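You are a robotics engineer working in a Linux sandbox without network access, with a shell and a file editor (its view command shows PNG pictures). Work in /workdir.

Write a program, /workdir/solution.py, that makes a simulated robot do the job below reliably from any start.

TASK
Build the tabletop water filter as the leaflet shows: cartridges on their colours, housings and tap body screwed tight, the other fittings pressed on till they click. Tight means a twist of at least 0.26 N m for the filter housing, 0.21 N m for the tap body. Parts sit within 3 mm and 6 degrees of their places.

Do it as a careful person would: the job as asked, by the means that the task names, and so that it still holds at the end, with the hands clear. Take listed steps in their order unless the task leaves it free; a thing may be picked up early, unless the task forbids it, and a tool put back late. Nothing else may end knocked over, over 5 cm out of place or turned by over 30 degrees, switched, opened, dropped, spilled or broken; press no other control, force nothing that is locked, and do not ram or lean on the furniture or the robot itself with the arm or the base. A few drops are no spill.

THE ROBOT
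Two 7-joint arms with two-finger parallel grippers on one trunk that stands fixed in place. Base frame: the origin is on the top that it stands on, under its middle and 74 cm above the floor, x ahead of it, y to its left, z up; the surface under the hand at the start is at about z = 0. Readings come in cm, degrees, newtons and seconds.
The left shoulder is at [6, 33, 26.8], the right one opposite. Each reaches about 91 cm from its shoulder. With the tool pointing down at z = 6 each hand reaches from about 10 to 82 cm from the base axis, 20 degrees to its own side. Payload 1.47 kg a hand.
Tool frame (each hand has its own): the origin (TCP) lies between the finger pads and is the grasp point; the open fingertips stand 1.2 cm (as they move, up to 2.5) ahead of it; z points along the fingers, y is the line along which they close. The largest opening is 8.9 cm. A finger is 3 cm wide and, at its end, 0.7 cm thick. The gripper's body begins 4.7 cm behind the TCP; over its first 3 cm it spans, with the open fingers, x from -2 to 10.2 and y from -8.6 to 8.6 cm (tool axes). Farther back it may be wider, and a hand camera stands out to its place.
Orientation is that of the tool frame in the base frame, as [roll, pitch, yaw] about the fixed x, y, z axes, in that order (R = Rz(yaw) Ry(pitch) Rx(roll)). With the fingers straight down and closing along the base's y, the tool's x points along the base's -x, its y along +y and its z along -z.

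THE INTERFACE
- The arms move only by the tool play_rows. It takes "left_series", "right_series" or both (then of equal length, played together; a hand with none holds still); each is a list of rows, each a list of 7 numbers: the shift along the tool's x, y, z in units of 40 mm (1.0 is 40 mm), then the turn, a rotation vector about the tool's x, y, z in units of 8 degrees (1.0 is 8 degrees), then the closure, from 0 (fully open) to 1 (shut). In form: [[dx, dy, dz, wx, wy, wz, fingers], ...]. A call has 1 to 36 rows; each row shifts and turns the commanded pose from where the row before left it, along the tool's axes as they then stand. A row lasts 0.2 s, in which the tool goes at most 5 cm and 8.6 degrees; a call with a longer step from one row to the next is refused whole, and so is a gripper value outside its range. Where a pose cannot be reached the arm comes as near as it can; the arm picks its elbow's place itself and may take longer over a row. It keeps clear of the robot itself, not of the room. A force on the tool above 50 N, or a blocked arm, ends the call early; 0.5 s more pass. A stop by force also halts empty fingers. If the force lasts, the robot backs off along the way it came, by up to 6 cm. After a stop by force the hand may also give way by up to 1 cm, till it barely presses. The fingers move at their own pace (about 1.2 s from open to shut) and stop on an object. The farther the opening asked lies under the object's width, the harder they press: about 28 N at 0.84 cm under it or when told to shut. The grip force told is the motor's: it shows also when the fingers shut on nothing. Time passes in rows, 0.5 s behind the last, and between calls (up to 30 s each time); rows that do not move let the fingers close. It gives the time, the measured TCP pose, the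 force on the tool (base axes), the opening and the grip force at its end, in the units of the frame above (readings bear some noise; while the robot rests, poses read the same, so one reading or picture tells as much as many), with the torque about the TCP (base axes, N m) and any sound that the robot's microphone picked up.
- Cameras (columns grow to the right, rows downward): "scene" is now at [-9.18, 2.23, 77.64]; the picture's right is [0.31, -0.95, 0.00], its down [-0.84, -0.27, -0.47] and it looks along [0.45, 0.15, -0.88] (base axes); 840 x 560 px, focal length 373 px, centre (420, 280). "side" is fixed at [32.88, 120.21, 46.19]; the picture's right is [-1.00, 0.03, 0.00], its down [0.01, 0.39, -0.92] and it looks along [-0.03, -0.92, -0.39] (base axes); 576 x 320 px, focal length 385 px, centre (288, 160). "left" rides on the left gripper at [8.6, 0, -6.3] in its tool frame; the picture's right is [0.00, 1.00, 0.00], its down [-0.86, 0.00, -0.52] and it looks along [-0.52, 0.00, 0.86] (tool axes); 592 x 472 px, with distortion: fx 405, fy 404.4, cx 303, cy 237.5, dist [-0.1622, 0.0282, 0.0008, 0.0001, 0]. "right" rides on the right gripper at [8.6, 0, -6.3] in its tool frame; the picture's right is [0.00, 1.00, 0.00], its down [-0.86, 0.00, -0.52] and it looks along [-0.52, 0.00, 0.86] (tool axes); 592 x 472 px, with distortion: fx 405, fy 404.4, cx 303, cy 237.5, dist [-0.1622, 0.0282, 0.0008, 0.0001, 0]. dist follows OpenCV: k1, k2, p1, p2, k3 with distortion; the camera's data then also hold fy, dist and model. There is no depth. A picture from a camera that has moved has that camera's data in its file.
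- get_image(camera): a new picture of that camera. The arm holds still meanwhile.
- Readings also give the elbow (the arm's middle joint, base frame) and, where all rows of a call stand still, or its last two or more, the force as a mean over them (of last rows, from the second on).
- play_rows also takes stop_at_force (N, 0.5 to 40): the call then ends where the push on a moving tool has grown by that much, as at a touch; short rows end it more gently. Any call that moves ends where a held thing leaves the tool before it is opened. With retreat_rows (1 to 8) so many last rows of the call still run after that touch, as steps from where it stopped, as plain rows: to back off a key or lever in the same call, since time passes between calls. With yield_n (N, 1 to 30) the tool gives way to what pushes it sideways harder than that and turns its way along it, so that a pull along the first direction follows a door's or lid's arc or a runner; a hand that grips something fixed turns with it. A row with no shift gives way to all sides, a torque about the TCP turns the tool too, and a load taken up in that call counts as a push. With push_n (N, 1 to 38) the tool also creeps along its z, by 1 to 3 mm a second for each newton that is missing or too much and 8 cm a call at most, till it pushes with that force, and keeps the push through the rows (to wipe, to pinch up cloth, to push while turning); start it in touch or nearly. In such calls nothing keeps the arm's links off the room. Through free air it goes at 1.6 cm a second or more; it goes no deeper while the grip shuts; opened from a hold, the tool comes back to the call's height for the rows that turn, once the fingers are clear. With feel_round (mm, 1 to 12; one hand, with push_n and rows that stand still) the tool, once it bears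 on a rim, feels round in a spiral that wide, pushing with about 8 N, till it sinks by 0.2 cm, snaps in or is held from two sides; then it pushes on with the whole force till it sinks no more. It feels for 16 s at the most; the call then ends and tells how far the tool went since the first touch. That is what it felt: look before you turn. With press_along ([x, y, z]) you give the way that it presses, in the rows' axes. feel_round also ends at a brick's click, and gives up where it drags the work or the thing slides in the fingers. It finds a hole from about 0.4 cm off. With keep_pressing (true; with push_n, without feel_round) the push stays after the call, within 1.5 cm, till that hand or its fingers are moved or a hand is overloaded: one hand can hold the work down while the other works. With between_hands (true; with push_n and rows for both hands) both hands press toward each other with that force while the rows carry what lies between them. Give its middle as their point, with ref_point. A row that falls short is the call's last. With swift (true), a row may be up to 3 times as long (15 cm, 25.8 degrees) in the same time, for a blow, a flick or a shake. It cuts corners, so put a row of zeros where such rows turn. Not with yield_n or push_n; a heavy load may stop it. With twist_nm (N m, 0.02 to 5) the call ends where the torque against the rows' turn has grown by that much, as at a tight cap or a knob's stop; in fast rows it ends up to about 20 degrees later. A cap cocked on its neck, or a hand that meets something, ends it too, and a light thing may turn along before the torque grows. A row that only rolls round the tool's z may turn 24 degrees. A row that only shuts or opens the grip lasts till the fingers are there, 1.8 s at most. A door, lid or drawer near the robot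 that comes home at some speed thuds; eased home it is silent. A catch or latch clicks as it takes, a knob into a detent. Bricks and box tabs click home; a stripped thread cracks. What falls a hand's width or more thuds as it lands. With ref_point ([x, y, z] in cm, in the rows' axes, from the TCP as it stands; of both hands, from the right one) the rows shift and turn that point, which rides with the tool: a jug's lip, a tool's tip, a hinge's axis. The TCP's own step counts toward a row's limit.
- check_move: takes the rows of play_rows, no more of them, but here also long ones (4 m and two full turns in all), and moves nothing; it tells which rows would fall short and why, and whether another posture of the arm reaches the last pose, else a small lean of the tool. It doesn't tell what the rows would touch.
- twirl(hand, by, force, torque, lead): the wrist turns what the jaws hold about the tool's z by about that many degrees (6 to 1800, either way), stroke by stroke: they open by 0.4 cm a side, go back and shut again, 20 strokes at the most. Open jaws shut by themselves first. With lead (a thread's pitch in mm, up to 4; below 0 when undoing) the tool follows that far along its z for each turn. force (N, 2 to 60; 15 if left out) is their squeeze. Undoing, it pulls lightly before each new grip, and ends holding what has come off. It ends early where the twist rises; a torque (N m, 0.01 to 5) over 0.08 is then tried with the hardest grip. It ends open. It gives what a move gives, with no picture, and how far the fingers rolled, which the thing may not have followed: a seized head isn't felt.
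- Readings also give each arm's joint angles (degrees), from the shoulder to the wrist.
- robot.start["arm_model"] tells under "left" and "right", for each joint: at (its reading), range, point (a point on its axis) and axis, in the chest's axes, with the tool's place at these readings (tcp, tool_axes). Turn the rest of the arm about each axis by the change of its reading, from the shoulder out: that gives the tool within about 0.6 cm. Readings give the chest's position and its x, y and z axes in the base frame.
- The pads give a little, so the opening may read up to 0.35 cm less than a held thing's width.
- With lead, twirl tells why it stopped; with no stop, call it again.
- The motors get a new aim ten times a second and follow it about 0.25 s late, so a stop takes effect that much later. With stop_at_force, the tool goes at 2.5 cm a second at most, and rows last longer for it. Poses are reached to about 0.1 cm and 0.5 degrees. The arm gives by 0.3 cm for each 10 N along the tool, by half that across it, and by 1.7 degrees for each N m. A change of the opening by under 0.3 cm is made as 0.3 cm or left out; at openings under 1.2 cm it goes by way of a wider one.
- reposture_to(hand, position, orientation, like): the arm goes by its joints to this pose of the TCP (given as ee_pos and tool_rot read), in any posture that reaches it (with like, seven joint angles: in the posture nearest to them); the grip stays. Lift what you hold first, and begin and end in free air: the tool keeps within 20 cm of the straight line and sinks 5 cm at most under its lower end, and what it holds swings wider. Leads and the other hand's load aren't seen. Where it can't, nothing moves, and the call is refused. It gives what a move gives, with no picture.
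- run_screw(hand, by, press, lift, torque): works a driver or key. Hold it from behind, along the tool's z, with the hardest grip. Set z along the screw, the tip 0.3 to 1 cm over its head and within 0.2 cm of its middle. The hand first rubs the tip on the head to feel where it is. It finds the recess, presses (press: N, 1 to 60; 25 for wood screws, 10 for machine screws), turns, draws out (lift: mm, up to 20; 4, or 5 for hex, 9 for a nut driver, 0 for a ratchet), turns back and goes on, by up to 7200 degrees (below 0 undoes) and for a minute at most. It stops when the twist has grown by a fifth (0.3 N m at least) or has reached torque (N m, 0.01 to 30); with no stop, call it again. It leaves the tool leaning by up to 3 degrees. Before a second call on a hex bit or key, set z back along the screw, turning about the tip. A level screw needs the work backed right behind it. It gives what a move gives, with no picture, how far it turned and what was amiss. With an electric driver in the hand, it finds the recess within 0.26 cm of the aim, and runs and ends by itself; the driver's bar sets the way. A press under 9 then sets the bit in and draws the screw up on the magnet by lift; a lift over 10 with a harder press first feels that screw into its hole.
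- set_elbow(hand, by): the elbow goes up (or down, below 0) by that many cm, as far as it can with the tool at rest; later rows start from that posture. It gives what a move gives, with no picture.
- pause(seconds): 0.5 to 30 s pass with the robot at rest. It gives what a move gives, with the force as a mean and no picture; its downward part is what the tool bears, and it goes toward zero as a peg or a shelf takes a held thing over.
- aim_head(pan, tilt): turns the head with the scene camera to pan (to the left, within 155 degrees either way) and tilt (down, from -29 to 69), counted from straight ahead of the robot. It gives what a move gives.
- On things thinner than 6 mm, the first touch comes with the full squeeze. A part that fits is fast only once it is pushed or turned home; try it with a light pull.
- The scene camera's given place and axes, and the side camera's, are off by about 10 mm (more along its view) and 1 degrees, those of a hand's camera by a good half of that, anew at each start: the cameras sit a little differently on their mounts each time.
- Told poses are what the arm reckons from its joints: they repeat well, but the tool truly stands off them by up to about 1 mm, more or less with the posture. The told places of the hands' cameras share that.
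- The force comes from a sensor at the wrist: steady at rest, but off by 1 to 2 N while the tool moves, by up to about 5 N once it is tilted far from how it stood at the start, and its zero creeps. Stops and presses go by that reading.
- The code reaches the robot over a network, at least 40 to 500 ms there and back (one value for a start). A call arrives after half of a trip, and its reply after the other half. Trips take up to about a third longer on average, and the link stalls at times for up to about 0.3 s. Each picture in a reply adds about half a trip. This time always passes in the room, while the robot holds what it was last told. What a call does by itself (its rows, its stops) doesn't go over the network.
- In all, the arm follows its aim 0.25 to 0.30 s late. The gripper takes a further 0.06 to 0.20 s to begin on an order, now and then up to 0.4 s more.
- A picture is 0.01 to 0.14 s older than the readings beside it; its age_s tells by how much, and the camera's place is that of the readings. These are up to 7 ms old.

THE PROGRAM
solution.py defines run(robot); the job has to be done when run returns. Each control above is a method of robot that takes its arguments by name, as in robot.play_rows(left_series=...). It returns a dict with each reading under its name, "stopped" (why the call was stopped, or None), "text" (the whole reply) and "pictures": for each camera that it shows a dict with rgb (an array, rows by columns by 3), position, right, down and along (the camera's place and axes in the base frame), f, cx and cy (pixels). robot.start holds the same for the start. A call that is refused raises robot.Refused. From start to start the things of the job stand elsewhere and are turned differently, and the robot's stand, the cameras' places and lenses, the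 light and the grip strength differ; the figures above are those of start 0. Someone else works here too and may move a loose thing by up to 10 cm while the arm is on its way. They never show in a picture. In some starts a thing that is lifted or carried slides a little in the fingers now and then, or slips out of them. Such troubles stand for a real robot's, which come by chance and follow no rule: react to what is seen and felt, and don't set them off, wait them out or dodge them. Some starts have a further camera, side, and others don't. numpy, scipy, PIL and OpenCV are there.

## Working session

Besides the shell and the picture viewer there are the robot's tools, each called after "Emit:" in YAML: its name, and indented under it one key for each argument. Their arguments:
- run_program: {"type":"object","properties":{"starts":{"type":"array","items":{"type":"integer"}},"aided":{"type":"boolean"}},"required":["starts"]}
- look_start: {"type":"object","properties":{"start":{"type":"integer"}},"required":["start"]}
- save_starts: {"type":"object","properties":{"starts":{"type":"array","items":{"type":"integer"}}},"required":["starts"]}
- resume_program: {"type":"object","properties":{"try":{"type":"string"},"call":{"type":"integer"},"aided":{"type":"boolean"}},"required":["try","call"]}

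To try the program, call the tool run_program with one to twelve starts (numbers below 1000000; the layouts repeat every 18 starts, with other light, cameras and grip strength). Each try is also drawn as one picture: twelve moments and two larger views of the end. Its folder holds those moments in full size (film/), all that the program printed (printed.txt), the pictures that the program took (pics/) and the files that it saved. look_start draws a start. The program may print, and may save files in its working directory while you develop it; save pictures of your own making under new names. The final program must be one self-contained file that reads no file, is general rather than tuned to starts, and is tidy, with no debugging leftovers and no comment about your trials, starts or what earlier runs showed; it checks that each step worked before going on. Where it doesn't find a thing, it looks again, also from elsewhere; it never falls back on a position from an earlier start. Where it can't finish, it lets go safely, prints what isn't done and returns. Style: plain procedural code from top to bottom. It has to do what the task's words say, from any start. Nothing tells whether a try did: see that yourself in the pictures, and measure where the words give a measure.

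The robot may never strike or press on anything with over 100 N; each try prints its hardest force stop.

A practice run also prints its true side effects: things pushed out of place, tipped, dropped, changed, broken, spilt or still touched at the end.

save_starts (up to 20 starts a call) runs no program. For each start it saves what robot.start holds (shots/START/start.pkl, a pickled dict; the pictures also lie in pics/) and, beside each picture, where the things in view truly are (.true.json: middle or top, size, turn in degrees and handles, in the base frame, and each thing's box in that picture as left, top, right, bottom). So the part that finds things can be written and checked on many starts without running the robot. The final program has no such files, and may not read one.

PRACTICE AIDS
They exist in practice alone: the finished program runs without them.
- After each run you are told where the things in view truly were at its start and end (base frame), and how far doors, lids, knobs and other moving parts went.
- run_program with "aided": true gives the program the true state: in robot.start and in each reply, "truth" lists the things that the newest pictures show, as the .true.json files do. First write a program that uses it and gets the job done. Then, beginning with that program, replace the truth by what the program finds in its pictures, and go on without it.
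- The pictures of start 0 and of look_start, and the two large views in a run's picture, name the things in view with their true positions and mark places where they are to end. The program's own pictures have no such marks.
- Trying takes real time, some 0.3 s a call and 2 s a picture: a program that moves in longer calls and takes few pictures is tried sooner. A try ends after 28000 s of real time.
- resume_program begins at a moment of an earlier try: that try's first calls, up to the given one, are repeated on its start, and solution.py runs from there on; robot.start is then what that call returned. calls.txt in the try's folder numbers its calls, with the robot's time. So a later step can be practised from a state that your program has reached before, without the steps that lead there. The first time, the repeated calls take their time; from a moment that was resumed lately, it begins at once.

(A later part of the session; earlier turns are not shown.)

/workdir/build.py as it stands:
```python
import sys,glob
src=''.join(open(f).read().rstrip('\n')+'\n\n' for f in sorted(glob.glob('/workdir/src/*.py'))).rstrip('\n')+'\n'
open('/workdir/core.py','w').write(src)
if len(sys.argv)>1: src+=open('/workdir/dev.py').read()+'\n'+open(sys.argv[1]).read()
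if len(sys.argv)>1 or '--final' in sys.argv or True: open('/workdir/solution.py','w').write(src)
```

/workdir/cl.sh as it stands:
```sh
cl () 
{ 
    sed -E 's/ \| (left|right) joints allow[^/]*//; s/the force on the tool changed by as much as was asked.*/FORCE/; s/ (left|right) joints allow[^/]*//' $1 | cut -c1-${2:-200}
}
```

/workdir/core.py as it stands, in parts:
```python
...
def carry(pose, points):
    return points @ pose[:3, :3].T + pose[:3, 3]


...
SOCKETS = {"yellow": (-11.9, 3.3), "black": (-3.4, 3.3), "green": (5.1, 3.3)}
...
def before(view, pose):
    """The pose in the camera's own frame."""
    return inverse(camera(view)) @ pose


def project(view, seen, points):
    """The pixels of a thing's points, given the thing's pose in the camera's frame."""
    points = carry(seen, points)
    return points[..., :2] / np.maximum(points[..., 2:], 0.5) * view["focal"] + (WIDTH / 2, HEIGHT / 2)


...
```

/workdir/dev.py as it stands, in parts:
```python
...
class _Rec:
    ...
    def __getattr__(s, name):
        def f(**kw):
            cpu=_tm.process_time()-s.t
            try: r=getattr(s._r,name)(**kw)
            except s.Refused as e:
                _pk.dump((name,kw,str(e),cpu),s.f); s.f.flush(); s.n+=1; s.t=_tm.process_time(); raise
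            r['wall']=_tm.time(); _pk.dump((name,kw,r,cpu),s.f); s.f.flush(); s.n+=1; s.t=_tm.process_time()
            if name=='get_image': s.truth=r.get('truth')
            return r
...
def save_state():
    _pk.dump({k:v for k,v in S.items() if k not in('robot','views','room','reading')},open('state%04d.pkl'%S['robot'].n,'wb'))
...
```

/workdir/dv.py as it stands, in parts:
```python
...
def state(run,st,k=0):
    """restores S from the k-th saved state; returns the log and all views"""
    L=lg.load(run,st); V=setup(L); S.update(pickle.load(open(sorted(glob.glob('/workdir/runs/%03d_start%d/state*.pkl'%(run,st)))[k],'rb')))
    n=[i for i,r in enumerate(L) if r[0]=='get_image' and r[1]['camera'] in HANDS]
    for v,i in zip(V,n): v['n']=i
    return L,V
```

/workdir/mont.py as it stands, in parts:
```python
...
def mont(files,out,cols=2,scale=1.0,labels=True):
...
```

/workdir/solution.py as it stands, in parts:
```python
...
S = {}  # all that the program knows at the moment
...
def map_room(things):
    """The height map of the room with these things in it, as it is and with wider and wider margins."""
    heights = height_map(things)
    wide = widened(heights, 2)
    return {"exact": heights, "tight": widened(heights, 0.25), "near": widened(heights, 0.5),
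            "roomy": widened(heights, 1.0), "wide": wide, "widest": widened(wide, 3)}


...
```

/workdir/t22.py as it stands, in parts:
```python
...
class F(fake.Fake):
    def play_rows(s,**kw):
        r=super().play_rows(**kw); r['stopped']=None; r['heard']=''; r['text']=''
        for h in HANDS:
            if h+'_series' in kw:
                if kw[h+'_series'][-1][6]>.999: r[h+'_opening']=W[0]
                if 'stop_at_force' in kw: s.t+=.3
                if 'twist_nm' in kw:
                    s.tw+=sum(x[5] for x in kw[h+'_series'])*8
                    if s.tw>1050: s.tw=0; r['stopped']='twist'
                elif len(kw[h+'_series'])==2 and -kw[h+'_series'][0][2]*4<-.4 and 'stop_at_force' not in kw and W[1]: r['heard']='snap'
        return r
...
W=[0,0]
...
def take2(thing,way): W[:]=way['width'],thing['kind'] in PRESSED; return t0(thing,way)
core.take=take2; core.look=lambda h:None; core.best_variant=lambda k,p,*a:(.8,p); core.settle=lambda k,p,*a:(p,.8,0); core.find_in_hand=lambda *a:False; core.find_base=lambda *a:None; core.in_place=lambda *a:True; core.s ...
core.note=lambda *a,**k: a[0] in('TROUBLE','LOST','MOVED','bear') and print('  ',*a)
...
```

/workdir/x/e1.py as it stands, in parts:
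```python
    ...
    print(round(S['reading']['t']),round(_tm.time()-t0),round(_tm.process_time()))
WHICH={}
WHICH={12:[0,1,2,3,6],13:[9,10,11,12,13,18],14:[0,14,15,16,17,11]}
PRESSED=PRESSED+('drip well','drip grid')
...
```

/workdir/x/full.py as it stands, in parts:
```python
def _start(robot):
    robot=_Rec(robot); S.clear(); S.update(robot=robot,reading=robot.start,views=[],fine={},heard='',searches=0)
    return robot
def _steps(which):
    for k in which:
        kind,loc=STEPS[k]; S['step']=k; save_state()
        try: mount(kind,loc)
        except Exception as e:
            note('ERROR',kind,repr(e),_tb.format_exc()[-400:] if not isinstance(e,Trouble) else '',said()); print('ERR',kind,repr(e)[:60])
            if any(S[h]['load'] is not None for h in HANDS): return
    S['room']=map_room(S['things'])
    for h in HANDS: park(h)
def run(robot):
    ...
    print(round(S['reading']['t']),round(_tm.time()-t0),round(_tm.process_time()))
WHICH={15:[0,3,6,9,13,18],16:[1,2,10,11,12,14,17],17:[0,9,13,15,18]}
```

```bash
cd /workdir && python3 - <<'E'
s=open('t22.py').read()
s=s.replace("core.take=take2;","core.tighten=lambda *a:True; core.take=take2;")
s=s.replace("elif len(kw[h+'_series'])==2 and -kw[h+'_series'][0][2]*4<-.4 and 'stop_at_force' not in kw and W[1]: r['heard']='snap'","elif len(kw[h+'_series'])==2 and -kw[h+'_series'][0][2]*4<-.4 and 'stop_at_force' not in kw and W[1]: r['heard']='snap'")
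open('t22.py','w').write(s)
E
python3 build.py && export OMP_NUM_THREADS=1 && (timeout 550 python3 t10.py 0 1 2 3 4 5 6 7 8 > v/a.txt 2>&1 & timeout 550 python3 t10.py 9 10 11 12 13 14 15 16 17 > v/b.txt 2>&1; wait); cat v/a.txt v/b.txt | cut -c1-330
```

```text
0 |rin l |rin l |rin l |yel l |bla l |gre l |hou l31/60 l |hou l55/35 l |hou l |tap l |dri l |min l45/45 l |dri l15/15 |tap l10/0 l45/45 l@-70 |flo r30/30@-90 |ora r45/45 r |red r16/16 r31/60 l30/30 |gau l |spo l 25s
1 |rin r15/15 |rin r15/15 |rin r15/15 |yel r |bla r |gre r |hou l30/60 l |hou l |hou l |tap r |dri r15/15 |min r45/45 r |dri r15/15 |tap r@-80 |flo r30/30@-130 |ora r31/60 r |red l4/4 l21/70 l |gau r |spo r 20s
2 |rin r |rin l |rin l |yel l |bla l |gre l |hou l20/70 l |hou l |hou l |tap r |dri r |min l46/45 l |dri r15/15 |tap r@-90 |flo r30/30@40 |ora r9/16 r21/70 r |red r4/4 r45/45 r |gau r15/15 |spo r 23s
3 |rin r |rin r |rin r |yel l |bla l |gre r |hou l20/70 l |hou l |hou r |tap r |dri r15/15 |min r46/45 r |dri r15/15 |tap r30/60 l@-80 |flo r30/30@40 |ora r4/4 r45/45 l |red r4/4 r31/60 r |gau l15/15 |spo r 25s
4 |rin r15/15 |rin r15/15 |rin r15/15 |yel l |bla l |gre l |hou l22/70 l |hou l |hou l |tap r |dri r |min r20/20 r30/60 r[6s] |dri r15/15 |tap r@-100 |flo l30/30@50 |ora l4/4 l31/60 l |red l26/26 l45/45 l |gau r15/15 |spo r 26s
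5 |rin r15/15 |rin r |rin r |yel l |bla l |gre l |hou l30/60 l |hou l |hou l |tap r15/15 |dri r |min r30/60 r |dri r15/15 |tap r l45/45 l@-80 |flo l30/30@40 |ora r36/36 r31/60 r |red r4/4 r31/60 r |gau l15/15 |spo r 27s
6 |rin r15/15 |rin r |rin r |yel r |bla l |gre l |hou l30/60 l |hou l |hou l |tap r15/15 |dri r |min r45/45 r |dri r15/15 |tap r@-90 |flo l30/30@40 |ora r34/34 r21/70 r |red l19/6 l31/60 l |gau l |spo r 23s
7 |rin l15/15 |rin l15/15 |rin l15/15 |yel l |bla l |gre l |hou l30/60 l |hou l |hou l |tap l |dri l15/15 |min r45/45 r |dri r15/15 |tap r l20/70 l@-80 |flo r30/30@-140 |ora r4/4 r31/60 r |red r21/21 r31/60 r |gau r15/15 |spo r 25s
8 |rin l |rin l |rin r |yel r |bla l |gre l |hou l l30/60 l |hou l |hou l |tap r |dri r |min r22/20! r30/60 r[5s] |dri r15/15 |tap r10/0 r20/70 r@-100 |flo r30/30@80 |ora r21/21 l21/70 l |red r45/45 r |gau l |spo r 28s
9 |rin l |rin l15/15 |rin r |yel l |bla l |gre l |hou l31/60 l |hou l |hou l |tap l15/15 |dri l15/15 |min l l30/60 l[8s] |dri l15/15 |tap r30/60 r@-90 |flo r30/30@50 |ora l31/60 l |red l6/6 l21/70 r |gau l |spo r 30s
10 |rin r |rin r |rin r15/15 |yel r |bla l |gre l |hou l45/45 l |hou l41/60 l |hou l |tap r15/15 |dri l |min l30/60 l |dri r15/15 |tap r l30/60 l@-80 |flo r30/30@-140 |ora r16/16 r31/60 r |red l6/6 l45/45 l15/15 |gau l15/15 |spo r 28s
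11 |rin l |rin l |rin l |yel r15/15 |bla l |gre l |hou l36/60 l |hou l |hou l |tap r |dri r |min l30/60 l |dri r15/15 |tap l l30/60 l@-80 |flo l30/30@40 |ora r21/70 r |red r16/16 l31/60 l |gau l30/30 |spo r 25s
12 |rin l30/30 |rin l |rin l |yel l15/15 |bla l |gre l |hou l30/60 r |hou l |hou l |tap l |dri l |min l |dri l15/15 |tap l30/60 l@-80 |flo l30/30@50 |ora r21/70 r |red r21/70 r |gau r |spo l 19s
13 |rin l15/15 |rin l |rin l |yel l15/15 |bla l |gre l |hou l22/70 r |hou l |hou l |tap l |dri l |min l45/45 l |dri l15/15 |tap l@-80 |flo r30/30@40 |ora l14/14 l31/60 r |red r4/4 r21/70 r30/30 |gau r |spo r 22s
14 |rin l15/15 |rin r |rin r |yel l |bla l |gre l |hou l30/60 l |hou l |hou l |tap r |dri r |min r20/70 r |dri r15/15 |tap r45/45 r@-80 |flo r30/30@-130 |ora l45/45 l |red l19/6 l45/45 l |gau l |spo r 19s
15 |rin r |rin r15/15 |rin r |yel l |bla l |gre l |hou l30/60 l |hou l |hou l |tap r15/15 |dri r30/30 r |min l30/60 l |dri l15/15 |tap l20/70 l@-80 |flo l30/30@50 |ora l4/4 l45/45 l |red l6/6 l31/60 l |gau l15/15 |spo r 28s
16 |rin l15/15 |rin l15/15 |rin l15/15 |yel l |bla r |gre l |hou l30/60 l |hou l |hou l |tap r15/15 |dri r15/15 |min l20/20 r30/60 r[5s] |dri r15/15 |tap r20/20 l46/45 l@-80 |flo l30/30@50 |ora l21/21 l31/60 l |red r14/14 l31/60 l |gau l |spo r 29s
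17 |rin r |rin r15/15 |rin r |yel r |bla l15/15 |gre l |hou l20/70 l |hou l31/60 l |hou l |tap r15/15 |dri r |min r10/0 r20/70 r |dri l15/15 |tap r r20/70 r@-90 |flo r30/30@90 |ora l31/60 l |red r36/36 r21/70 r |gau l |spo r 28s
```

```bash
cd /workdir && export OMP_NUM_THREADS=1 && (timeout 400 python3 t22.py 0 3 12 > v/a.txt 2>&1 & (for k in gauge "flow knob" housing; do timeout 170 python3 t28.py "$k" 1 2 5 13; done) > v/b.txt 2>&1; wait); cat v/a.txt v/b.txt | cut -c1-330
```

```text
0  rin17 rin18 rin19 yel16 bla21 gre20 hou65 hou95 hou97 tap20 dri22 min42 dri27 tap154 flo34 ora44 red81 gau26 spo22 total 850 calls 394 swings 64
3  rin22 rin16 rin16 yel27 bla18 gre32 hou64 hou67 hou110 tap21 dri25 min46 dri21 tap114 flo38 ora72 red78 gau36 spo31 total 863 calls 388 swings 91
12  rin19 rin21 rin20 yel22 bla24 gre18 hou95 hou73 hou91 tap19 dri21 min19 dri19 tap103 flo26 ora58 red49 gau22 spo35 total 764 calls 337 swings 55
2 |90,0 l10/0 r46/45 r15/15[7s] |58,0 r13/45 r15/15 |180,0 l45/45 r30/60 l15/15[6s]
5 |90,0 l10/0 l28/70 l15/15[6s] |58,0 l13/45 l15/15 |180,0 FAIL(4,-18,-90)
13 |90,0 l0/0 r20/70 r0/0[5s] |58,0 l13/45 r0/0 |180,0 FAIL(41,1,165)
gauge 7 9
2 |90,0 r10/0 r56/35 l30/30 |180,0 FAIL(38,-17,-166)
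5 |90,0 r30/0 l56/35 l30/30 |180,0 FAIL(22,-34,-7)
13 |90,0 r55/35 r30/30 |180,0 l45/45 r55/35 r30/30
flow knob 4 6
2 |180,0 FAIL(56,25,52)
5 |180,0 FAIL(4,51,152)
13 |180,0 FAIL(10,67,-162)
housing 0 3
```

```bash
cd /workdir && python3 - <<'E'
s=open('dev.py').read()
s=s.replace("            cpu=_tm.process_time()-s.t\n","            cpu=_tm.process_time()-s.t\n            if S['reading']['t']>S.get('cap',1e9): S['cap']=1e9; raise TimeoutError('cap')\n")
open('dev.py','w').write(s)
s=open('x/full.py').read()
s=s.replace("S['step']=k; save_state()","S['step']=k; S['cap']=S['reading']['t']+330; save_state()")
s=s.replace("searches=0)","searches=0,busy=None)")
s=s.replace("    S['room']=map_room(S['things'])\n","    S['cap']=1e9; S['room']=map_room(S['things'])\n")
s=s[:s.index('WHICH={15')]+"WHICH={}\n"
open('x/full.py','w').write(s)
E
python3 build.py x/full.py && tail -22 solution.py
```

```text
    if not T: return None
    t=min(T,key=lambda t:np.linalg.norm(np.array(t['centre'][:2])-goal[:2,3])); return np.r_[np.array(t['centre'][:2])-goal[:2,3],t['foot_top_z'][0]-TOP,t['tilt'],t['yaw']]
_TN={'housing':'filter housing','ring':'sealing ring','gauge':'pressure gauge'}

def _start(robot):
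    robot=_Rec(robot); S.clear(); S.update(robot=robot,reading=robot.start,views=[],fine={},heard='',searches=0,busy=None)
    return robot
def _steps(which):
    for k in which:
        kind,loc=STEPS[k]; S['step']=k; S['cap']=S['reading']['t']+330; save_state()
        try: mount(kind,loc)
        except Exception as e:
            note('ERROR',kind,repr(e),_tb.format_exc()[-400:] if not isinstance(e,Trouble) else '',said()); print('ERR',kind,repr(e)[:60])
            if any(S[h]['load'] is not None for h in HANDS): return
    S['cap']=1e9; S['room']=map_room(S['things'])
    for h in HANDS: park(h)
def run(robot):
    t0=_tm.time(); robot=_start(robot); learn_arms(robot.start)
    survey(); note('things',[t['kind'][:5] for t in S['things']])
    _steps(WHICH.get(_ST,range(len(STEPS))))
    print(round(S['reading']['t']),round(_tm.time()-t0),round(_tm.process_time()))
WHICH={}
```

Emit:
run_program:
  starts: [19,20,21,22]
  aided: true

```text
start 19: the program ran to its end; ended at 574 s after 210 calls; force stops 0; side effects: wp shell1 is still touched; picture: runs/010_start19/film.png
truly, at the start (base frame, cm): filter base middle [29.3, -8.2, 3.1], turned 106.0 degrees; sealing ring middle [26.4, 33.6, 1.4], turned -90.0 degrees; yellow cartridge middle [13.1, 6.8, 4.6], turned -21.0 degrees; sealing ring middle [26.4, 25.0, 1.4], turned -90.0 degrees; black cartridge middle [50.9, 4.5, 4.6], turned 15.0 degrees; sealing ring middle [26.4, 16.4, 1.4], turned -90.0 degrees; green cartridge middle [37.3, 20.2, 5.1], turned -3.0 degrees; tap washer middle [26.7, -51.1, 1.5], turned -90.0 degrees; drip well middle [11.7, -52.8, 0.9], turned 134.0 degrees; drip grid middle [35.0, -41.8, 1.8], turned -90.0 degrees; filter housing middle [49.9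, 40.0, 2.8], turned 125.0 degrees; filter housing middle [43.6, 25.0, 5.6], turned -90.0 degrees; filter housing middle [43.6, 16.4, 5.6], turned -90.0 degrees; red elbow middle [12.5, -20.3, 0.8], turned -57.0 degrees; orange elbow middle [45.3, -23.5, 0.8], turned 160.0 degrees; pressure gauge middle [38.0, -32.8, 2.2], turned -18.0 degrees
truly, at the end (base frame, cm): filter base middle [29.3, -8.2, 3.1], turned 106.0 degrees; sealing ring middle [29.2, -20.7, 3.9], turned 172.0 degrees; yellow cartridge middle [29.3, -20.6, 8.3], turned -79.0 degrees; sealing ring middle [29.2, -20.6, 4.8], turned 5.0 degrees; black cartridge middle [27.0, -12.4, 8.3], turned 22.0 degrees; sealing ring middle [29.2, -20.7, 4.4], turned 98.0 degrees; green cartridge middle [24.6, -4.3, 8.3], turned 45.0 degrees; tap washer middle [26.7, -51.1, 1.5], turned -90.0 degrees; drip well middle [11.7, -52.8, 0.9], turned 134.0 degrees; drip grid middle [35.0, -41.8, 1.8], turned -90.0 degrees; filter housing middle [49.9, 40.0, 2.8], turned 125.0 degrees; filter housing middle [43.8, -2.8, 8.4], turned -91.0 degrees; filter housing middle [43.6, 16.4, 5.6], turned -90.0 degrees; red elbow middle [12.5, -20.3, 0.8], turned -57.0 degrees; orange elbow middle [45.3, -23.5, 0.8], turned 160.0 degrees; pressure gauge middle [38.0, -32.8, 2.2], turned -18.0 degrees
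ERR ring Trouble('no hand finds a way to move it')
ERR ring Trouble('no hand finds a way to move it')
ERR housing TimeoutError('cap')
574 1921 34

start 20: the program ran to its end; ended at 573 s after 220 calls; force stops 0; side effects: wp shell2 is still touched; picture: runs/010_start20/film.png
truly, at the start (base frame, cm): filter base middle [32.4, 3.3, 3.1], turned -90.0 degrees; sealing ring middle [27.8, 43.6, 1.4], turned -90.0 degrees; yellow cartridge middle [46.8, 44.3, 5.1], turned 176.0 degrees; sealing ring middle [27.8, 35.0, 1.4], turned -90.0 degrees; black cartridge middle [29.0, 52.9, 4.6], turned 61.0 degrees; sealing ring middle [27.7, 26.4, 1.4], turned -90.0 degrees; green cartridge middle [38.0, 38.2, 5.1], turned -24.0 degrees; tap washer middle [27.6, -45.1, 1.5], turned -88.0 degrees; drip well middle [35.9, -44.8, 1.4], turned -88.0 degrees; drip grid middle [35.5, -35.5, 1.8], turned -88.0 degrees; filter housing middle [54.4, 21.2, 2.8], turned -2.0 degrees; filter housing middle [45.0, 34.9, 5.6], turned -90.0 degrees; filter housing middle [44.9, 26.3, 5.6], turned -90.0 degrees; red elbow middle [16.2, -5.6, 0.8], turned 69.0 degrees; orange elbow middle [31.9, -22.4, 1.2], turned 98.0 degrees; pressure gauge middle [47.4, -16.7, 1.7], turned 164.0 degrees
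truly, at the end (base frame, cm): filter base middle [32.4, 3.3, 3.1], turned -90.0 degrees; sealing ring middle [36.0, 15.3, 3.9], turned 73.0 degrees; yellow cartridge middle [36.0, 15.3, 8.3], turned 137.0 degrees; sealing ring middle [36.0, 15.3, 4.4], turned -68.0 degrees; black cartridge middle [36.0, 6.8, 8.3], turned -17.0 degrees; sealing ring middle [36.0, 15.3, 4.8], turned -69.0 degrees; green cartridge middle [35.9, -1.8, 8.3], turned -86.0 degrees; tap washer middle [27.6, -45.1, 1.5], turned -88.0 degrees; drip well middle [35.9, -44.8, 1.4], turned -88.0 degrees; drip grid middle [35.5, -35.5, 1.8], turned -88.0 degrees; filter housing middle [54.4, 21.2, 2.8], turned -2.0 degrees; filter housing middle [44.3, 35.0, 5.6], turned -90.0 degrees; filter housing middle [36.0, 15.3, 10.2], turned -178.0 degrees; red elbow middle [16.2, -5.6, 0.8], turned 69.0 degrees; orange elbow middle [31.9, -22.4, 1.2], turned 98.0 degrees; pressure gauge middle [47.4, -16.7, 1.7], turned 164.0 degrees
ERR ring Trouble('no hand finds a way to move it')
ERR ring Trouble('no hand finds a way to move it')
ERR housing TimeoutError('cap')
573 1867 40

start 21: the program ran to its end; ended at 837 s after 404 calls; force stops 0; side effects: wp gauge is still touched; picture: runs/010_start21/film.png
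truly, at the start (base frame, cm): filter base middle [32.9, -20.3, 3.1], turned -92.0 degrees; sealing ring middle [25.5, 22.5, 1.4], turned -90.0 degrees; yellow cartridge middle [28.0, 36.7, 4.6], turned -66.0 degrees; sealing ring middle [25.5, 13.9, 1.4], turned -90.0 degrees; black cartridge middle [6.2, -13.3, 4.6], turned -144.0 degrees; sealing ring middle [25.4, 5.3, 1.4], turned -90.0 degrees; green cartridge middle [32.8, 12.5, 5.1], turned -123.0 degrees; tap washer middle [28.0, -62.1, 1.5], turned -89.0 degrees; drip well middle [36.3, -62.0, 1.4], turned -89.0 degrees; drip grid middle [36.1, -52.7, 1.8], turned -89.0 degrees; filter housing middle [55.4, 6.4, 2.8], turned 27.0 degrees; filter housing middle [42.7, 13.9, 5.6], turned -90.0 degrees; filter housing middle [42.6, 5.3, 5.6], turned -90.0 degrees; red elbow middle [40.0, -42.4, 1.4], turned 109.0 degrees; orange elbow middle [44.6, -32.7, 0.8], turned -154.0 degrees; pressure gauge middle [16.8, -26.5, 1.7], turned -135.0 degrees
truly, at the end (base frame, cm): filter base middle [32.9, -20.3, 3.1], turned -92.0 degrees; sealing ring middle [36.3, -25.5, 3.9], turned -46.0 degrees; yellow cartridge middle [36.8, -8.5, 8.3], turned -134.0 degrees; sealing ring middle [36.5, -17.0, 3.9], turned -153.0 degrees; black cartridge middle [36.5, -16.9, 8.3], turned -124.0 degrees; sealing ring middle [36.8, -8.4, 3.9], turned -131.0 degrees; green cartridge middle [36.3, -25.4, 8.3], turned -162.0 degrees; tap washer middle [28.7, -25.7, 4.0], turned 109.0 degrees; drip well middle [28.7, -32.5, 4.9], turned -91.0 degrees; drip grid middle [28.6, -32.3, 6.4], turned -91.0 degrees; filter housing middle [36.2, -25.4, 9.2], turned 173.0 degrees; filter housing middle [36.5, -16.9, 9.2], turned -118.0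 degrees; filter housing middle [36.7, -8.4, 9.2], turned -108.0 degrees; red elbow middle [40.0, -42.4, 1.4], turned 109.0 degrees; orange elbow middle [44.6, -32.7, 0.8], turned -154.0 degrees; pressure gauge middle [35.9, 13.5, 2.3], turned 20.0 degrees
ERR tap body Trouble('no hand finds a way to move it')
ERR orange elbow Trouble('no hand finds a way to move it')
ERR red elbow Trouble('no hand finds a way to move it')
ERR gauge Trouble('the spot for the gauge is not free')
837 2024 67

start 22: the program ran to its end; ended at 302 s after 145 calls; force stops 0; side effects: wp core2 is still touched; picture: runs/010_start22/film.png
truly, at the start (base frame, cm): filter base middle [34.0, -8.5, 3.1], turned -90.0 degrees; sealing ring middle [25.8, 33.9, 1.4], turned -90.0 degrees; yellow cartridge middle [30.3, 43.9, 4.6], turned 7.0 degrees; sealing ring middle [25.8, 25.3, 1.4], turned -90.0 degrees; black cartridge middle [63.4, 24.0, 4.6], turned 16.0 degrees; sealing ring middle [25.8, 16.7, 1.4], turned -90.0 degrees; green cartridge middle [34.6, 29.1, 5.1], turned -86.0 degrees; tap washer middle [27.8, -52.7, 1.5], turned -90.0 degrees; drip well middle [36.1, -52.7, 1.4], turned -90.0 degrees; drip grid middle [36.1, -43.4, 1.8], turned -90.0 degrees; filter housing middle [43.0, 33.9, 5.6], turned -90.0 degrees; filter housing middle [42.5, 25.1, 3.3], turned -34.0 degrees; filter housing middle [43.0, 16.7, 5.6], turned -90.0 degrees; red elbow middle [46.9, -15.0, 0.8], turned 72.0 degrees; orange elbow middle [20.6, -20.0, 0.8], turned -44.0 degrees; pressure gauge middle [13.3, -49.7, 1.7], turned 11.0 degrees
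truly, at the end (base frame, cm): filter base middle [34.0, -8.5, 3.1], turned -90.0 degrees; sealing ring middle [37.5, 3.4, 3.9], turned -68.0 degrees; yellow cartridge middle [37.5, 3.5, 8.3], turned -62.0 degrees; sealing ring middle [37.6, -5.0, 5.1], turned -132.0 degrees; black cartridge middle [37.6, -5.0, 8.3], turned 34.0 degrees; sealing ring middle [37.5, -5.0, 4.6], turned -124.0 degrees; green cartridge middle [13.2, -8.8, 10.8], turned 10.0 degrees; tap washer middle [27.8, -52.7, 1.5], turned -90.0 degrees; drip well middle [36.1, -52.7, 1.4], turned -90.0 degrees; drip grid middle [36.1, -43.4, 1.8], turned -90.0 degrees; filter housing middle [43.1, 33.9, 5.6], turned -90.0 degrees; filter housing middle [42.6, 25.1, 3.3], turned -34.0 degrees; filter housing middle [43.1, 16.7, 5.6], turned -90.0 degrees; red elbow middle [46.9, -15.0, 0.8], turned 72.0 degrees; orange elbow middle [20.6, -20.0, 0.8], turned -44.0 degrees; pressure gauge middle [13.3, -49.7, 1.7], turned 11.0 degrees
ERR ring Trouble('no hand finds a way to move it')
ERR ring Trouble('no hand finds a way to move it')
ERR green cartridge Trouble('the left hand did not get there: None')
302 575 33
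```

```bash
cd /workdir; . ./cl.sh; cl runs/010_start19/notes.txt 190 | grep -E '^[0-9]' | head -120
```

```text
41 80 things [base ring  peg t housi housi housi green yello miner ring ring ring red e orang flow  gauge drip  black tap w tap b drip  spout]
41 80 PLAN ring right True 0 0.08 0.80 0.80 [26.3 33.6 1.20]
47 99 see ring 0.74 [-0.16 0 0.03 -0.05 0.03 0.86]
48 102 down ring -0.06 [0.03 -0.03 0.06 0.04 0.35 0.19] None
49 104 grip ring 0.90 27.8
51 109 held ring 0.74 [-0.05 0 -0.03 -0.77 -0.24 -1.19] | 0.75 [-0.05 0 -0.04 -0.81 -0.18 -1.03]
51 109 base base 0.76 [-0.03 0.02 0.03 0 -0.01 0.14]
52 112 touch ring -0.02 [0.02 -0.03] [-0.10 0.40 0.10] 
55 115 base base 0.83 [0 0.01 -0.01 0 0 -0.02]
55 115 after ring 0.61 [-0.03 -0.02 0.67 -4.29 6.22 0.59] 0.58 true [0.08 0.05 -0.30 12.0 -64.0]
58 121 bear ring 0.78 0.09
60 122 base base 0.83 [0 -0.02 -0.01 0 0 0]
60 122 after ring 0.73 [0 -0.01 0.76 -0.80 7.45 0.48] 0.70 true [0.07 -0.03 -0.20 12.0 -65.0]
60 122 TROUBLE the ring does not sit right
61 124 PLAN ring right True 0 0.08 0.80 0.80 [26.3 16.5 1.20]
63 130 see ring 0.76 [-0.06 -0.14 0.02 -0.07 0.01 3.19]
64 133 down ring -0.04 [-0.01 -0.02 0.04 0.12 0.17 0.07] None
65 135 grip ring 0.83 27.7
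67 139 held ring 0.71 [-0.04 0.03 -0.05 2.31 -0.82 -0.98] | 0.71 [0.02 0.04 -0.07 2.19 -0.72 -2.00]
67 139 base base 0.81 [-0.02 0 0.01 0 0 0.02]
68 141 touch ring -0.04 [0.04 -0.05] [0.20 -0.40 0.30] 
71 144 base base 0.83 [0.03 0 0 0 0 -0.02]
71 144 after ring 0.35 [0 -0.04 0.61 0.53 -0.22 0.50] 0.35 true [0.05 -0.03 -0.20 12.0 -65.0]
72 144 base base 0.82 [0 0 0 0 0 0]
72 144 after ring 0.27 [-0.06 -0.08 0.43 0.09 0.09 -0.13] 0.29 true [0.05 -0.03 -0.20 12.0 -65.0]
72 144 TROUBLE the ring does not sit right
73 146 PLAN ring right True 0 0.08 0.80 0.80 [26.3 25.1 1.20]
75 154 see ring 0.78 [0.28 -0.29 0.04 -0.08 -0.07 1.45]
76 158 down ring -0.05 [0.09 0.06 0.05 -0.02 0.27 -0.07] None
77 159 grip ring 0.80 28.5
79 163 held ring 0.71 [-0.08 -0.04 -0.05 -0.93 -0.11 0.68] | 0.71 [-0.08 -0.04 -0.07 -0.79 -0.09 0.53]
79 163 base base 0.79 [-0.05 0 0.02 0.01 -0.01 0.01]
80 166 touch ring -0.01 [0.09 0] [0.20 0.50 0.40] 
83 169 base base 0.78 [0 0.03 0 0 0 0]
83 169 after ring 0.34 [0 -0.05 0.05 1.10 0.02 1.13] 0 true [0.04 -0.08 0.40 0 -107.0]
83 169 ERROR ring Trouble('no hand finds a way to move it') 
83 169 ERROR ring Trouble('no hand finds a way to move it') 
83 169 PLAN yellow cartridge right True 0 0.09 3.80 0.80 [13.0 6.84 0.01]
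85 180 see yellow cartridge 0.67 [0.02 -0.10 0.03 0.12 0.03 2.75]
86 184 down yellow cartridge 0.06 [0 0.08 -0.06 0.36 -0.22 0.08] None
87 185 grip yellow cartridge 3.68 28.1
89 188 held yellow cartridge 0.65 [0.01 0 -0.04 -0.17 0.47 -0.22] | 0.65 [0.02 0 -0.04 -0.21 0.48 -0.24]
89 188 base base 0.80 [0.01 -0.04 -0.01 0 0 0.01]
90 194 touch yellow cartridge 0.01 [0.01 0.04] [-0.20 -0.30 0.80] 
93 196 base base 0.79 [0 0.03 0.02 0 0 0]
93 196 after yellow cartridge 0.69 [-0.03 -0.15 -0.02 -0.91 -0.20 0.97] 0.69 true [0.05 0.03 -0.10 0 -79.0]
93 196 PLAN black cartridge right True 0 0.09 3.80 0.80 [50.9 4.54 0.01]
95 201 see black cartridge 0.82 [-0.07 -0.04 0.03 0.15 -0.16 1.73]
96 204 down black cartridge -0.03 [0.02 -0.04 0.03 -0.07 -0.21 0.20] None
97 206 grip black cartridge 3.78 27.5
99 210 held black cartridge 0.68 [0.02 -0.01 -0.04 0.06 0.08 -0.24] | 0.68 [0.04 -0.01 -0.05 0.06 0.04 -0.58]
99 210 base base 0.79 [0.01 -0.02 0 0 0 0.01]
100 215 touch black cartridge 0 [0.04 0.01] [-0.10 -0.30 0.60] 
103 217 base base 0.79 [0 0 -0.03 0 0 0.03]
103 217 after black cartridge 0.72 [-0.14 -0.10 -0.03 -0.72 0.82 1.07] 0.70 true [0.09 0.08 -0.10 0 22.0]
103 217 PLAN green cartridge right True 0 0.09 3.80 0.80 [37.3 20.2 0.51]
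105 222 see green cartridge 0.70 [-0.08 0 0.03 -0.09 -0.20 1.24]
106 225 down green cartridge -0.01 [-0.01 0.03 0.01 0.42 -0.18 -0.19] None
107 227 grip green cartridge 3.78 26.9
109 230 held green cartridge 0.65 [0.03 -0.01 0 -0.37 0.31 -0.16] | 0.66 [0.03 -0.01 0 -0.46 0.36 -0.89]
109 230 base base 0.79 [0 0 0.03 0 0 -0.02]
110 234 touch green cartridge 2.14 [0.06 0] [0.20 0.10 -0.50] 
111 235 push 6 [0 0.10 -0.30] [-0.17 -0.07 -0.34] 
112 236 push 11 [0.60 2.40 -0.30] [-0.15 -0.19 -0.82] 
113 237 push 11 [1.40 1.70 0.40] [-0.27 -0.38 -1.36] 
114 238 push 11 [2.80 1.50 0.30] [-0.28 -0.40 -1.85] 
116 241 felt green cartridge 0.07 [-0.37 0] 
119 244 base base 0.77 [0 -0.02 -0.01 0 0 0.02]
119 244 after green cartridge 0.69 [-0.12 -0.03 0 -0.24 0.76 1.08] 0.69 true [0.04 0.03 -0.10 0 45.0]
119 244 PLAN housing left True 0 0.10 5.60 0.80 [43.5 25.0 0.50]
126 258 see housing 0.56 [0.03 0.03 0.03 -0.24 -0.29 -0.96]
127 262 down housing -0.11 [0.03 0.04 0.11 -0.30 -0.07 0.06] None
128 264 grip housing 5.60 27.6
132 269 held housing 0.47 [-0.10 0 -0.02 0.17 0.48 0] | 0.52 [0.02 0.01 -0.23 0.26 0.05 0.86]
132 269 base base 0.72 [-0.01 -0.04 -0.03 0 0 -0.20]
134 274 held housing 0.54 [0.01 0 -0.01 0 0 -0.04] | 0.57 [0.11 0.01 -0.18 0.03 -0.42 0.99]
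134 274 base base 0.68 [-0.02 0 -0.01 0 0 0.01]
135 277 touch housing 0.96 [-0.03 0.04] [-0.20 0.10 1.00] 
136 281 stroke housing 150 150.1 [-0.15 -0.04 -0.03] [1.60 0.80 4.70 0 0 0.08] None
139 293 stroke housing 280 429.9 [0.04 -0.02 -0.01] [0.90 2.10 6.30 0.09 0.02 0.12] None
142 304 stroke housing 280 709.8 [0.02 -0.05 0] [0.20 0.60 5.00 -0.13 0.04 0.06] None
145 319 stroke housing 280 990.2 [-0.16 -0.10 0] [0.80 -0.10 6.30 -0.16 0.05 0.04] None
148 334 stroke housing 280 1270.7 [-0.17 -0.02 -0.04] [0.70 0.80 6.40 -0.04 -0.16 0.07] None
151 350 stroke housing 280 1550.9 [0.01 0.03 -0.01] [-1.80 0.90 6.60 0.01 -0.06 0.10] None
154 365 stroke housing 280 1831.4 [0.03 0.06 -0.08] [0.30 -0.90 5.40 -0.17 0 0.07] None
157 380 stroke housing 280 2111.7 [-0.12 -0.02 -0.01] [-0.30 -0.40 5.80 0.01 -0.02 0.07] None
160 395 stroke housing 280 2392.3 [-0.06 -0.07 -0.01] [0.70 0.20 4.00 -0.04 -0.09 0.02] None
162 403 TROUBLE the housing does not come tight
165 412 held housing 0.27 [-0.19 0 -0.02 0.16 -0.65 -0.07] | 0.40 [0.19 -0.01 -0.73 -0.33 -1.68 0.44]
167 414 held housing 0.42 [0.01 -0.01 -0.01 -0.07 -0.05 0.14] | 0.50 [-0.06 0.01 -0.28 0.09 1.58 -0.47]
168 417 set housing 0.07
170 420 PLAN housing left True 0 0.10 5.60 0.80 [43.8 -2.81 0]
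172 422 see housing 0.56 [-0.03 0.01 0.03 -0.26 -0.47 0.56]
173 426 down housing -0.03 [-0.01 0.01 0.03 -0.01 -0.13 -0.07] None
174 428 grip housing 5.60 27.5
176 431 held housing 0.50 [-0.02 0 -0.01 0.05 0.26 0.09] | 0.54 [0.08 0.01 -0.17 0.07 -0.08 0.52]
176 431 base base 0.72 [0.01 -0.01 -0.01 0 0 -0.04]
178 436 held housing 0.53 [0.01 0 -0.02 -0.04 -0.01 0.08] | 0.58 [0.10 0 -0.16 -0.03 -0.34 0.69]
178 436 base base 0.68 [0.01 0.03 -0.01 0 0 0.05]
179 439 touch housing 0.99 [0 -0.02] [0 0.20 1.20] 
180 444 stroke housing 160 160.4 [0.02 -0.06 -0.04] [0.30 -0.70 5.30 0.07 0.05 0.07] None
183 455 stroke housing 270 430.4 [-0.09 -0.06 0.01] [-0.90 2.00 7.60 0.10 0.01 0.13] None
186 466 stroke housing 280 710.4 [-0.07 0.05 -0.01] [-1.60 0.30 4.50 0.09 0.09 0.05] None
189 481 stroke housing 280 990.6 [-0.07 0.10 -0.05] [-0.40 -0.50 5.30 0.06 0.04 0.06] None
192 495 stroke housing 280 1270.8 [-0.13 0.16 -0.02] [0.80 -2.40 5.50 0.07 0.03 0.04] None
195 511 stroke housing 280 1551.2 [0 -0.02 0] [-1.50 0.80 6.10 0.08 0.08 0.05] None
198 527 stroke housing 280 1831.5 [0.05 -0.02 -0.04] [-0.30 0.20 6.50 0.16 0.01 0.08] None
201 543 stroke housing 280 2111.7 [-0.02 0.04 -0.02] [0 0.10 6.40 0.08 0.04 0.11] None
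204 559 stroke housing 280 2392.1 [-0.04 0.03 0.01] [0 -0.80 4.80 0.04 0.08 0.05] None
206 566 TROUBLE the housing does not come tight
209 572 held housing 0.25 [-0.21 -0.01 -0.02 0.20 -0.83 0.15] | 0.32 [-0.24 -0.01 -0.08 -0.23 5.14 0.38]
210 574 ERROR housing TimeoutError('cap') ile "solution.py", line 679, in look
```

```bash
cd /workdir && . ./cl.sh; for s in 20 21 22; do echo == $s; cl runs/010_start$s/notes.txt 170 | grep -E '^[0-9]' | grep -E 'ring' | grep -vE ' (see|down|grip) ' | head -32; done; for r in 008_start12 008_start13 008_start14 009_start15 009_start17; do echo == $r; cl runs/$r/notes.txt 170 | grep -E ' (after|held) ring'; done; ls runs/010_start19/o | head -30; cat mont.py
```

```text
== 20
41 78 things [base ring  peg t housi housi housi green yello miner ring ring ring red e orang flow  gauge drip  black tap w tap b drip  spout]
41 78 PLAN ring left True 15.0 14.8 0.80 0.80 [27.8 43.6 1.20]
51 112 held ring 0.70 [-0.18 -0.14 -0.05 2.61 -2.12 -3.49] | 0.71 [-0.14 -0.12 -0.13 2.21 -1.76 -3.49]
52 114 touch ring 0.07 [-0.03 0.03] [0.50 0 -0.20] 
55 117 after ring 0.43 [0.17 0.09 0.54 -0.12 -0.78 0.75] 0.42 true [0.07 0 -0.30 13.0 -12.0]
58 123 bear ring 0.91 0.30
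60 124 after ring 0.70 [0 0.03 0.73 7.87 -1.17 -2.00] 0.70 true [0.07 -0.07 -0.20 13.0 -13.0]
60 124 TROUBLE the ring does not sit right
61 125 PLAN ring left True 15.0 14.8 0.80 0.80 [27.7 35.0 1.20]
67 139 held ring 0.25 [0.17 0.20 -0.04 3.68 -0.51 -1.95] | 0.78 [0.46 0.26 -0.03 6.17 6.40 -0.18]
69 141 held ring 0.74 [0.02 -0.01 -0.01 0.16 -0.01 0.30] | 0.75 [0.10 -0.04 -0.04 0.92 -0.28 2.36]
70 143 touch ring -0.04 [-0.06 0.04] [-0.20 0.10 0.10] 
73 145 after ring 0.44 [0.01 -0.04 0.78 -0.18 0.83 0.09] 0.44 true [0.08 0.05 0.40 13.0 -122.0]
74 145 after ring 0.50 [0.01 -0.05 0.76 -0.37 0.65 -0.78] 0.50 true [0.08 0.05 0.40 13.0 -122.0]
74 145 TROUBLE the ring does not sit right
75 147 PLAN ring left True 15.0 15.2 0.80 0.80 [27.7 26.5 1.20]
81 161 held ring 0.69 [0.17 -0.14 0 -0.04 1.28 -1.29] | 0.70 [0.14 -0.15 0.02 0.17 1.27 -0.79]
82 164 touch ring 0.10 [0.03 0.04] [0 0 0.20] 
85 166 after ring 0.09 [-0.02 0.02 0.29 0.14 0.03 0.08] 0 true [-0.04 0.04 -0.10 10.0 -13.0]
85 166 ERROR ring Trouble('no hand finds a way to move it') 
85 166 ERROR ring Trouble('no hand finds a way to move it') 
== 21
42 78 things [base ring  peg t housi housi housi green yello miner ring ring ring red e orang flow  gauge drip  black tap w tap b drip  spout]
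42 78 PLAN ring left True 15.0 14.9 0.80 0.80 [25.5 5.35 1.20]
51 100 held ring 0.67 [-0.13 0.16 -0.06 -0.61 -3.21 1.39] | 0.67 [-0.10 0.13 -0.17 0.25 -2.76 0.63]
52 103 touch ring 0.03 [-0.05 -0.01] [0.30 0.10 -0.10] 
55 105 after ring 0.54 [0 0.04 -0.01 -1.39 -0.56 0.37] 0.54 true [0.09 0.02 -0.10 0 -131.0]
55 105 PLAN ring left True 15.0 15.1 0.80 0.80 [25.5 14.0 1.20]
61 117 held ring 0.50 [-0.16 -0.12 -0.01 2.44 0.35 -1.48] | 0.66 [-0.02 -0.14 -0.18 0.61 -3.52 -2.58]
62 120 touch ring 0.02 [0.01 0.07] [0.10 0 0.20] 
65 122 after ring 0.56 [0 -0.01 -0.02 -0.14 -1.23 0.20] 0.55 true [0.03 -0.08 -0.10 0 -152.0]
65 122 PLAN ring right True 15.0 15.1 0.80 0.80 [25.5 22.6 1.20]
80 153 held ring 0.44 [-0.40 -0.12 0 -2.72 -3.12 -3.64] | 0.76 [-0.29 -0.24 -0.06 -5.32 -10.2 -4.63]
82 155 held ring 0.77 [0.03 0 0 0.31 -0.06 -0.57] | 0.77 [0.07 0 -0.03 0.37 0.13 -0.96]
83 158 touch ring 0 [0.02 -0.10] [0.30 0.30 0.20] 
86 160 after ring 0.61 [-0.04 -0.09 0.08 0.01 -1.70 -1.69] 0.62 true [0.05 -0.06 -0.10 0 -46.0]
== 22
44 90 things [base ring  peg t housi housi housi green yello miner ring ring ring red e orang flow  gauge drip  black tap w tap b drip  spout]
44 90 PLAN ring right True 0 0.15 0.80 0.80 [25.8 34.0 1.20]
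54 120 held ring 0.79 [-0.11 0.03 0.01 0.23 -0.58 0.22] | 0.79 [-0.09 0.03 0.01 0.26 -0.62 -0.19]
55 122 touch ring -0.03 [0.05 0.01] [0.10 0.30 0.20] 
58 126 after ring 0.53 [-0.04 -0.08 0.07 -0.09 -0.79 0.60] 0.52 true [0.16 -0.13 -0.10 0 -68.0]
58 126 PLAN ring right True 0 0.12 0.80 0.80 [25.7 16.8 1.20]
64 138 held ring 0.76 [-0.01 0.02 0.03 0.02 0.06 -1.66] | 0.76 [-0.07 0.02 0.04 0.10 0.04 -0.40]
65 140 touch ring -0.03 [0.07 0] [-0.30 0 0.20] 
68 144 after ring 0.62 [-0.02 -0.01 0.80 -5.38 3.75 0.37] 0.59 true [0.15 -0.06 -0.20 14.0 -124.0]
71 150 bear ring 1.03 0.09
73 151 after ring 0.74 [0.03 0.03 0.88 -6.26 2.91 0.97] 0.74 true [0.14 -0.03 -0.20 14.0 -124.0]
73 151 TROUBLE the ring does not sit right
74 153 PLAN ring right True 0 0.07 0.80 0.80 [25.8 25.4 1.20]
80 167 held ring 0.72 [-0.06 0.04 0.02 0.57 0.24 -1.53] | 0.74 [-0.03 0.04 0.03 0.65 0.22 -2.37]
81 170 touch ring 0.07 [0.04 0.03] [-0.70 -0.40 1.30] 
84 173 after ring 0.44 [-0.06 -0.03 0.74 0.26 -0.79 0.89] 0.44 true [0.16 -0.05 -0.20 14.0 -124.0]
85 173 after ring 0.44 [-0.07 -0.03 0.76 0.16 -0.84 0.01] 0.44 true [0.16 -0.04 -0.20 14.0 -124.0]
85 173 TROUBLE the ring does not sit right
86 175 ERROR ring Trouble('no hand finds a way to move it') 
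86 175 ERROR ring Trouble('no hand finds a way to move it') 
== 008_start12
42 111 held ring 0.34 [0.33 -0.05 -0.01 0.12 1.85 1.46] | 0.80 [0.58 -0.23 -0.30 -1.48 0.84 2.12]
44 113 held ring 0.82 [0.04 0.01 -0.02 -0.66 -0.04 -0.87] | 0.82 [0.05 0.02 -0.04 -0.69 -0.03 -0.84]
48 118 after ring 0.44 [-0.05 -0.04 0.06 1.59 0.47 -3.28] true [-0.03 -0.12 -0.10 0 -94.0]
54 131 held ring 0.70 [-0.08 0.02 -0.07 0.44 0.44 -0.72] | 0.46 [-0.31 -0.07 0.51 -1.01 8.49 -1.95]
58 136 after ring 0.70 [0.01 -0.02 0.85 1.37 6.61 -2.11] true [-0.02 -0.05 -0.30 13.0 -36.0]
64 148 held ring 0.72 [-0.09 -0.04 -0.06 -1.28 -0.12 0.14] | 0.46 [-0.22 0.06 0.51 -1.89 7.82 2.41]
68 153 after ring 0.47 [0.05 0.07 0.07 -0.66 0.90 3.99] true [0.05 0.02 -0.10 0 -50.0]
== 008_start13
== 008_start14
44 148 held ring 0.65 [-0.02 0.16 -0.02 2.70 7.91 1.40] | 0.66 [-0.01 0.15 -0.05 2.57 8.06 0.77]
46 151 held ring 0.71 [0.05 0 -0.01 0.60 0.07 1.25] | 0.72 [0.05 0 -0.01 0.60 0.10 1.27]
50 158 after ring 0.40 [0 -0.01 0.58 -2.34 5.52 -1.33] true [0 -0.12 -0.20 14.0 -175.0]
== 009_start15
54 110 held ring 0.72 [-0.08 0.01 -0.03 0.55 0.40 -1.19] | 0.73 [-0.03 0.02 -0.04 0.52 0.45 -2.31]
== 009_start17
54 133 held ring 0.74 [-0.06 -0.06 -0.03 -2.05 0.89 0.88] | 0.74 [-0.04 -0.06 -0.03 -2.10 0.95 1.30]
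0047_see.jpg
0051_held.jpg
0055_after.jpg
0060_after.jpg
0063_see.jpg
0067_held.jpg
0071_after.jpg
0072_after.jpg
0075_see.jpg
0079_held.jpg
0083_after.jpg
0085_see.jpg
0089_held.jpg
0093_after.jpg
0095_see.jpg
0099_held.jpg
0103_after.jpg
0105_see.jpg
0109_held.jpg
0119_after.jpg
0126_see.jpg
0132_held.jpg
0134_held.jpg
0165_held.jpg
0167_held.jpg
0172_see.jpg
0176_held.jpg
0178_held.jpg
0209_held.jpg
import sys, cv2, numpy as np
def mont(files,out,cols=2,scale=1.0,labels=True):
    ims=[cv2.imread(f) if isinstance(f,str) else f for f in files]
    ims=[cv2.resize(i,None,fx=scale,fy=scale,interpolation=cv2.INTER_AREA if scale<1 else cv2.INTER_CUBIC) for i in ims]
    h=max(i.shape[0] for i in ims); w=max(i.shape[1] for i in ims)
    rows=(len(ims)+cols-1)//cols
    M=np.zeros((rows*h,cols*w,3),np.uint8)
    for k,i in enumerate(ims):
        r,c=divmod(k,cols); M[r*h:r*h+i.shape[0],c*w:c*w+i.shape[1]]=i
        if labels and isinstance(files[k],str): cv2.putText(M,files[k][-32:],(c*w+3,r*h+12),0,0.4,(0,255,255),1)
    cv2.imwrite(out,M)
if __name__=='__main__':
    mont(sys.argv[4:],sys.argv[1],int(sys.argv[2]),float(sys.argv[3]))
```

```bash
cd /workdir && cat > t30.py <<'E'
from dv import *
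ims=[]
for run,st,ns in ((10,19,(51,55,60)),(10,22,(64,68,73)),(10,20,(51,55,60))):
    L,V=state(run,st,0)
    for n in ns:
        v=min(V,key=lambda v:abs(v['n']-n))
        at=list(SOCKETS.values())[1 if st==22 else 0]
        p=project(v,before(v,S['base']['pose']),np.array([*at,4.5])).astype(int)
        d=int(4.2*v['focal']/carry(before(v,S['base']['pose']),np.array([*at,4.5]))[2])
        im=cv2.getRectSubPix(v['image'][...,::-1].copy(),(2*d,2*d),tuple(map(float,p)))
        ims.append(cv2.rotate(cv2.resize(im,(420,420),interpolation=cv2.INTER_CUBIC),cv2.ROTATE_180))
mont(ims,'v/a.png',3)
E
python3 t30.py
```

```text
(no output)
```

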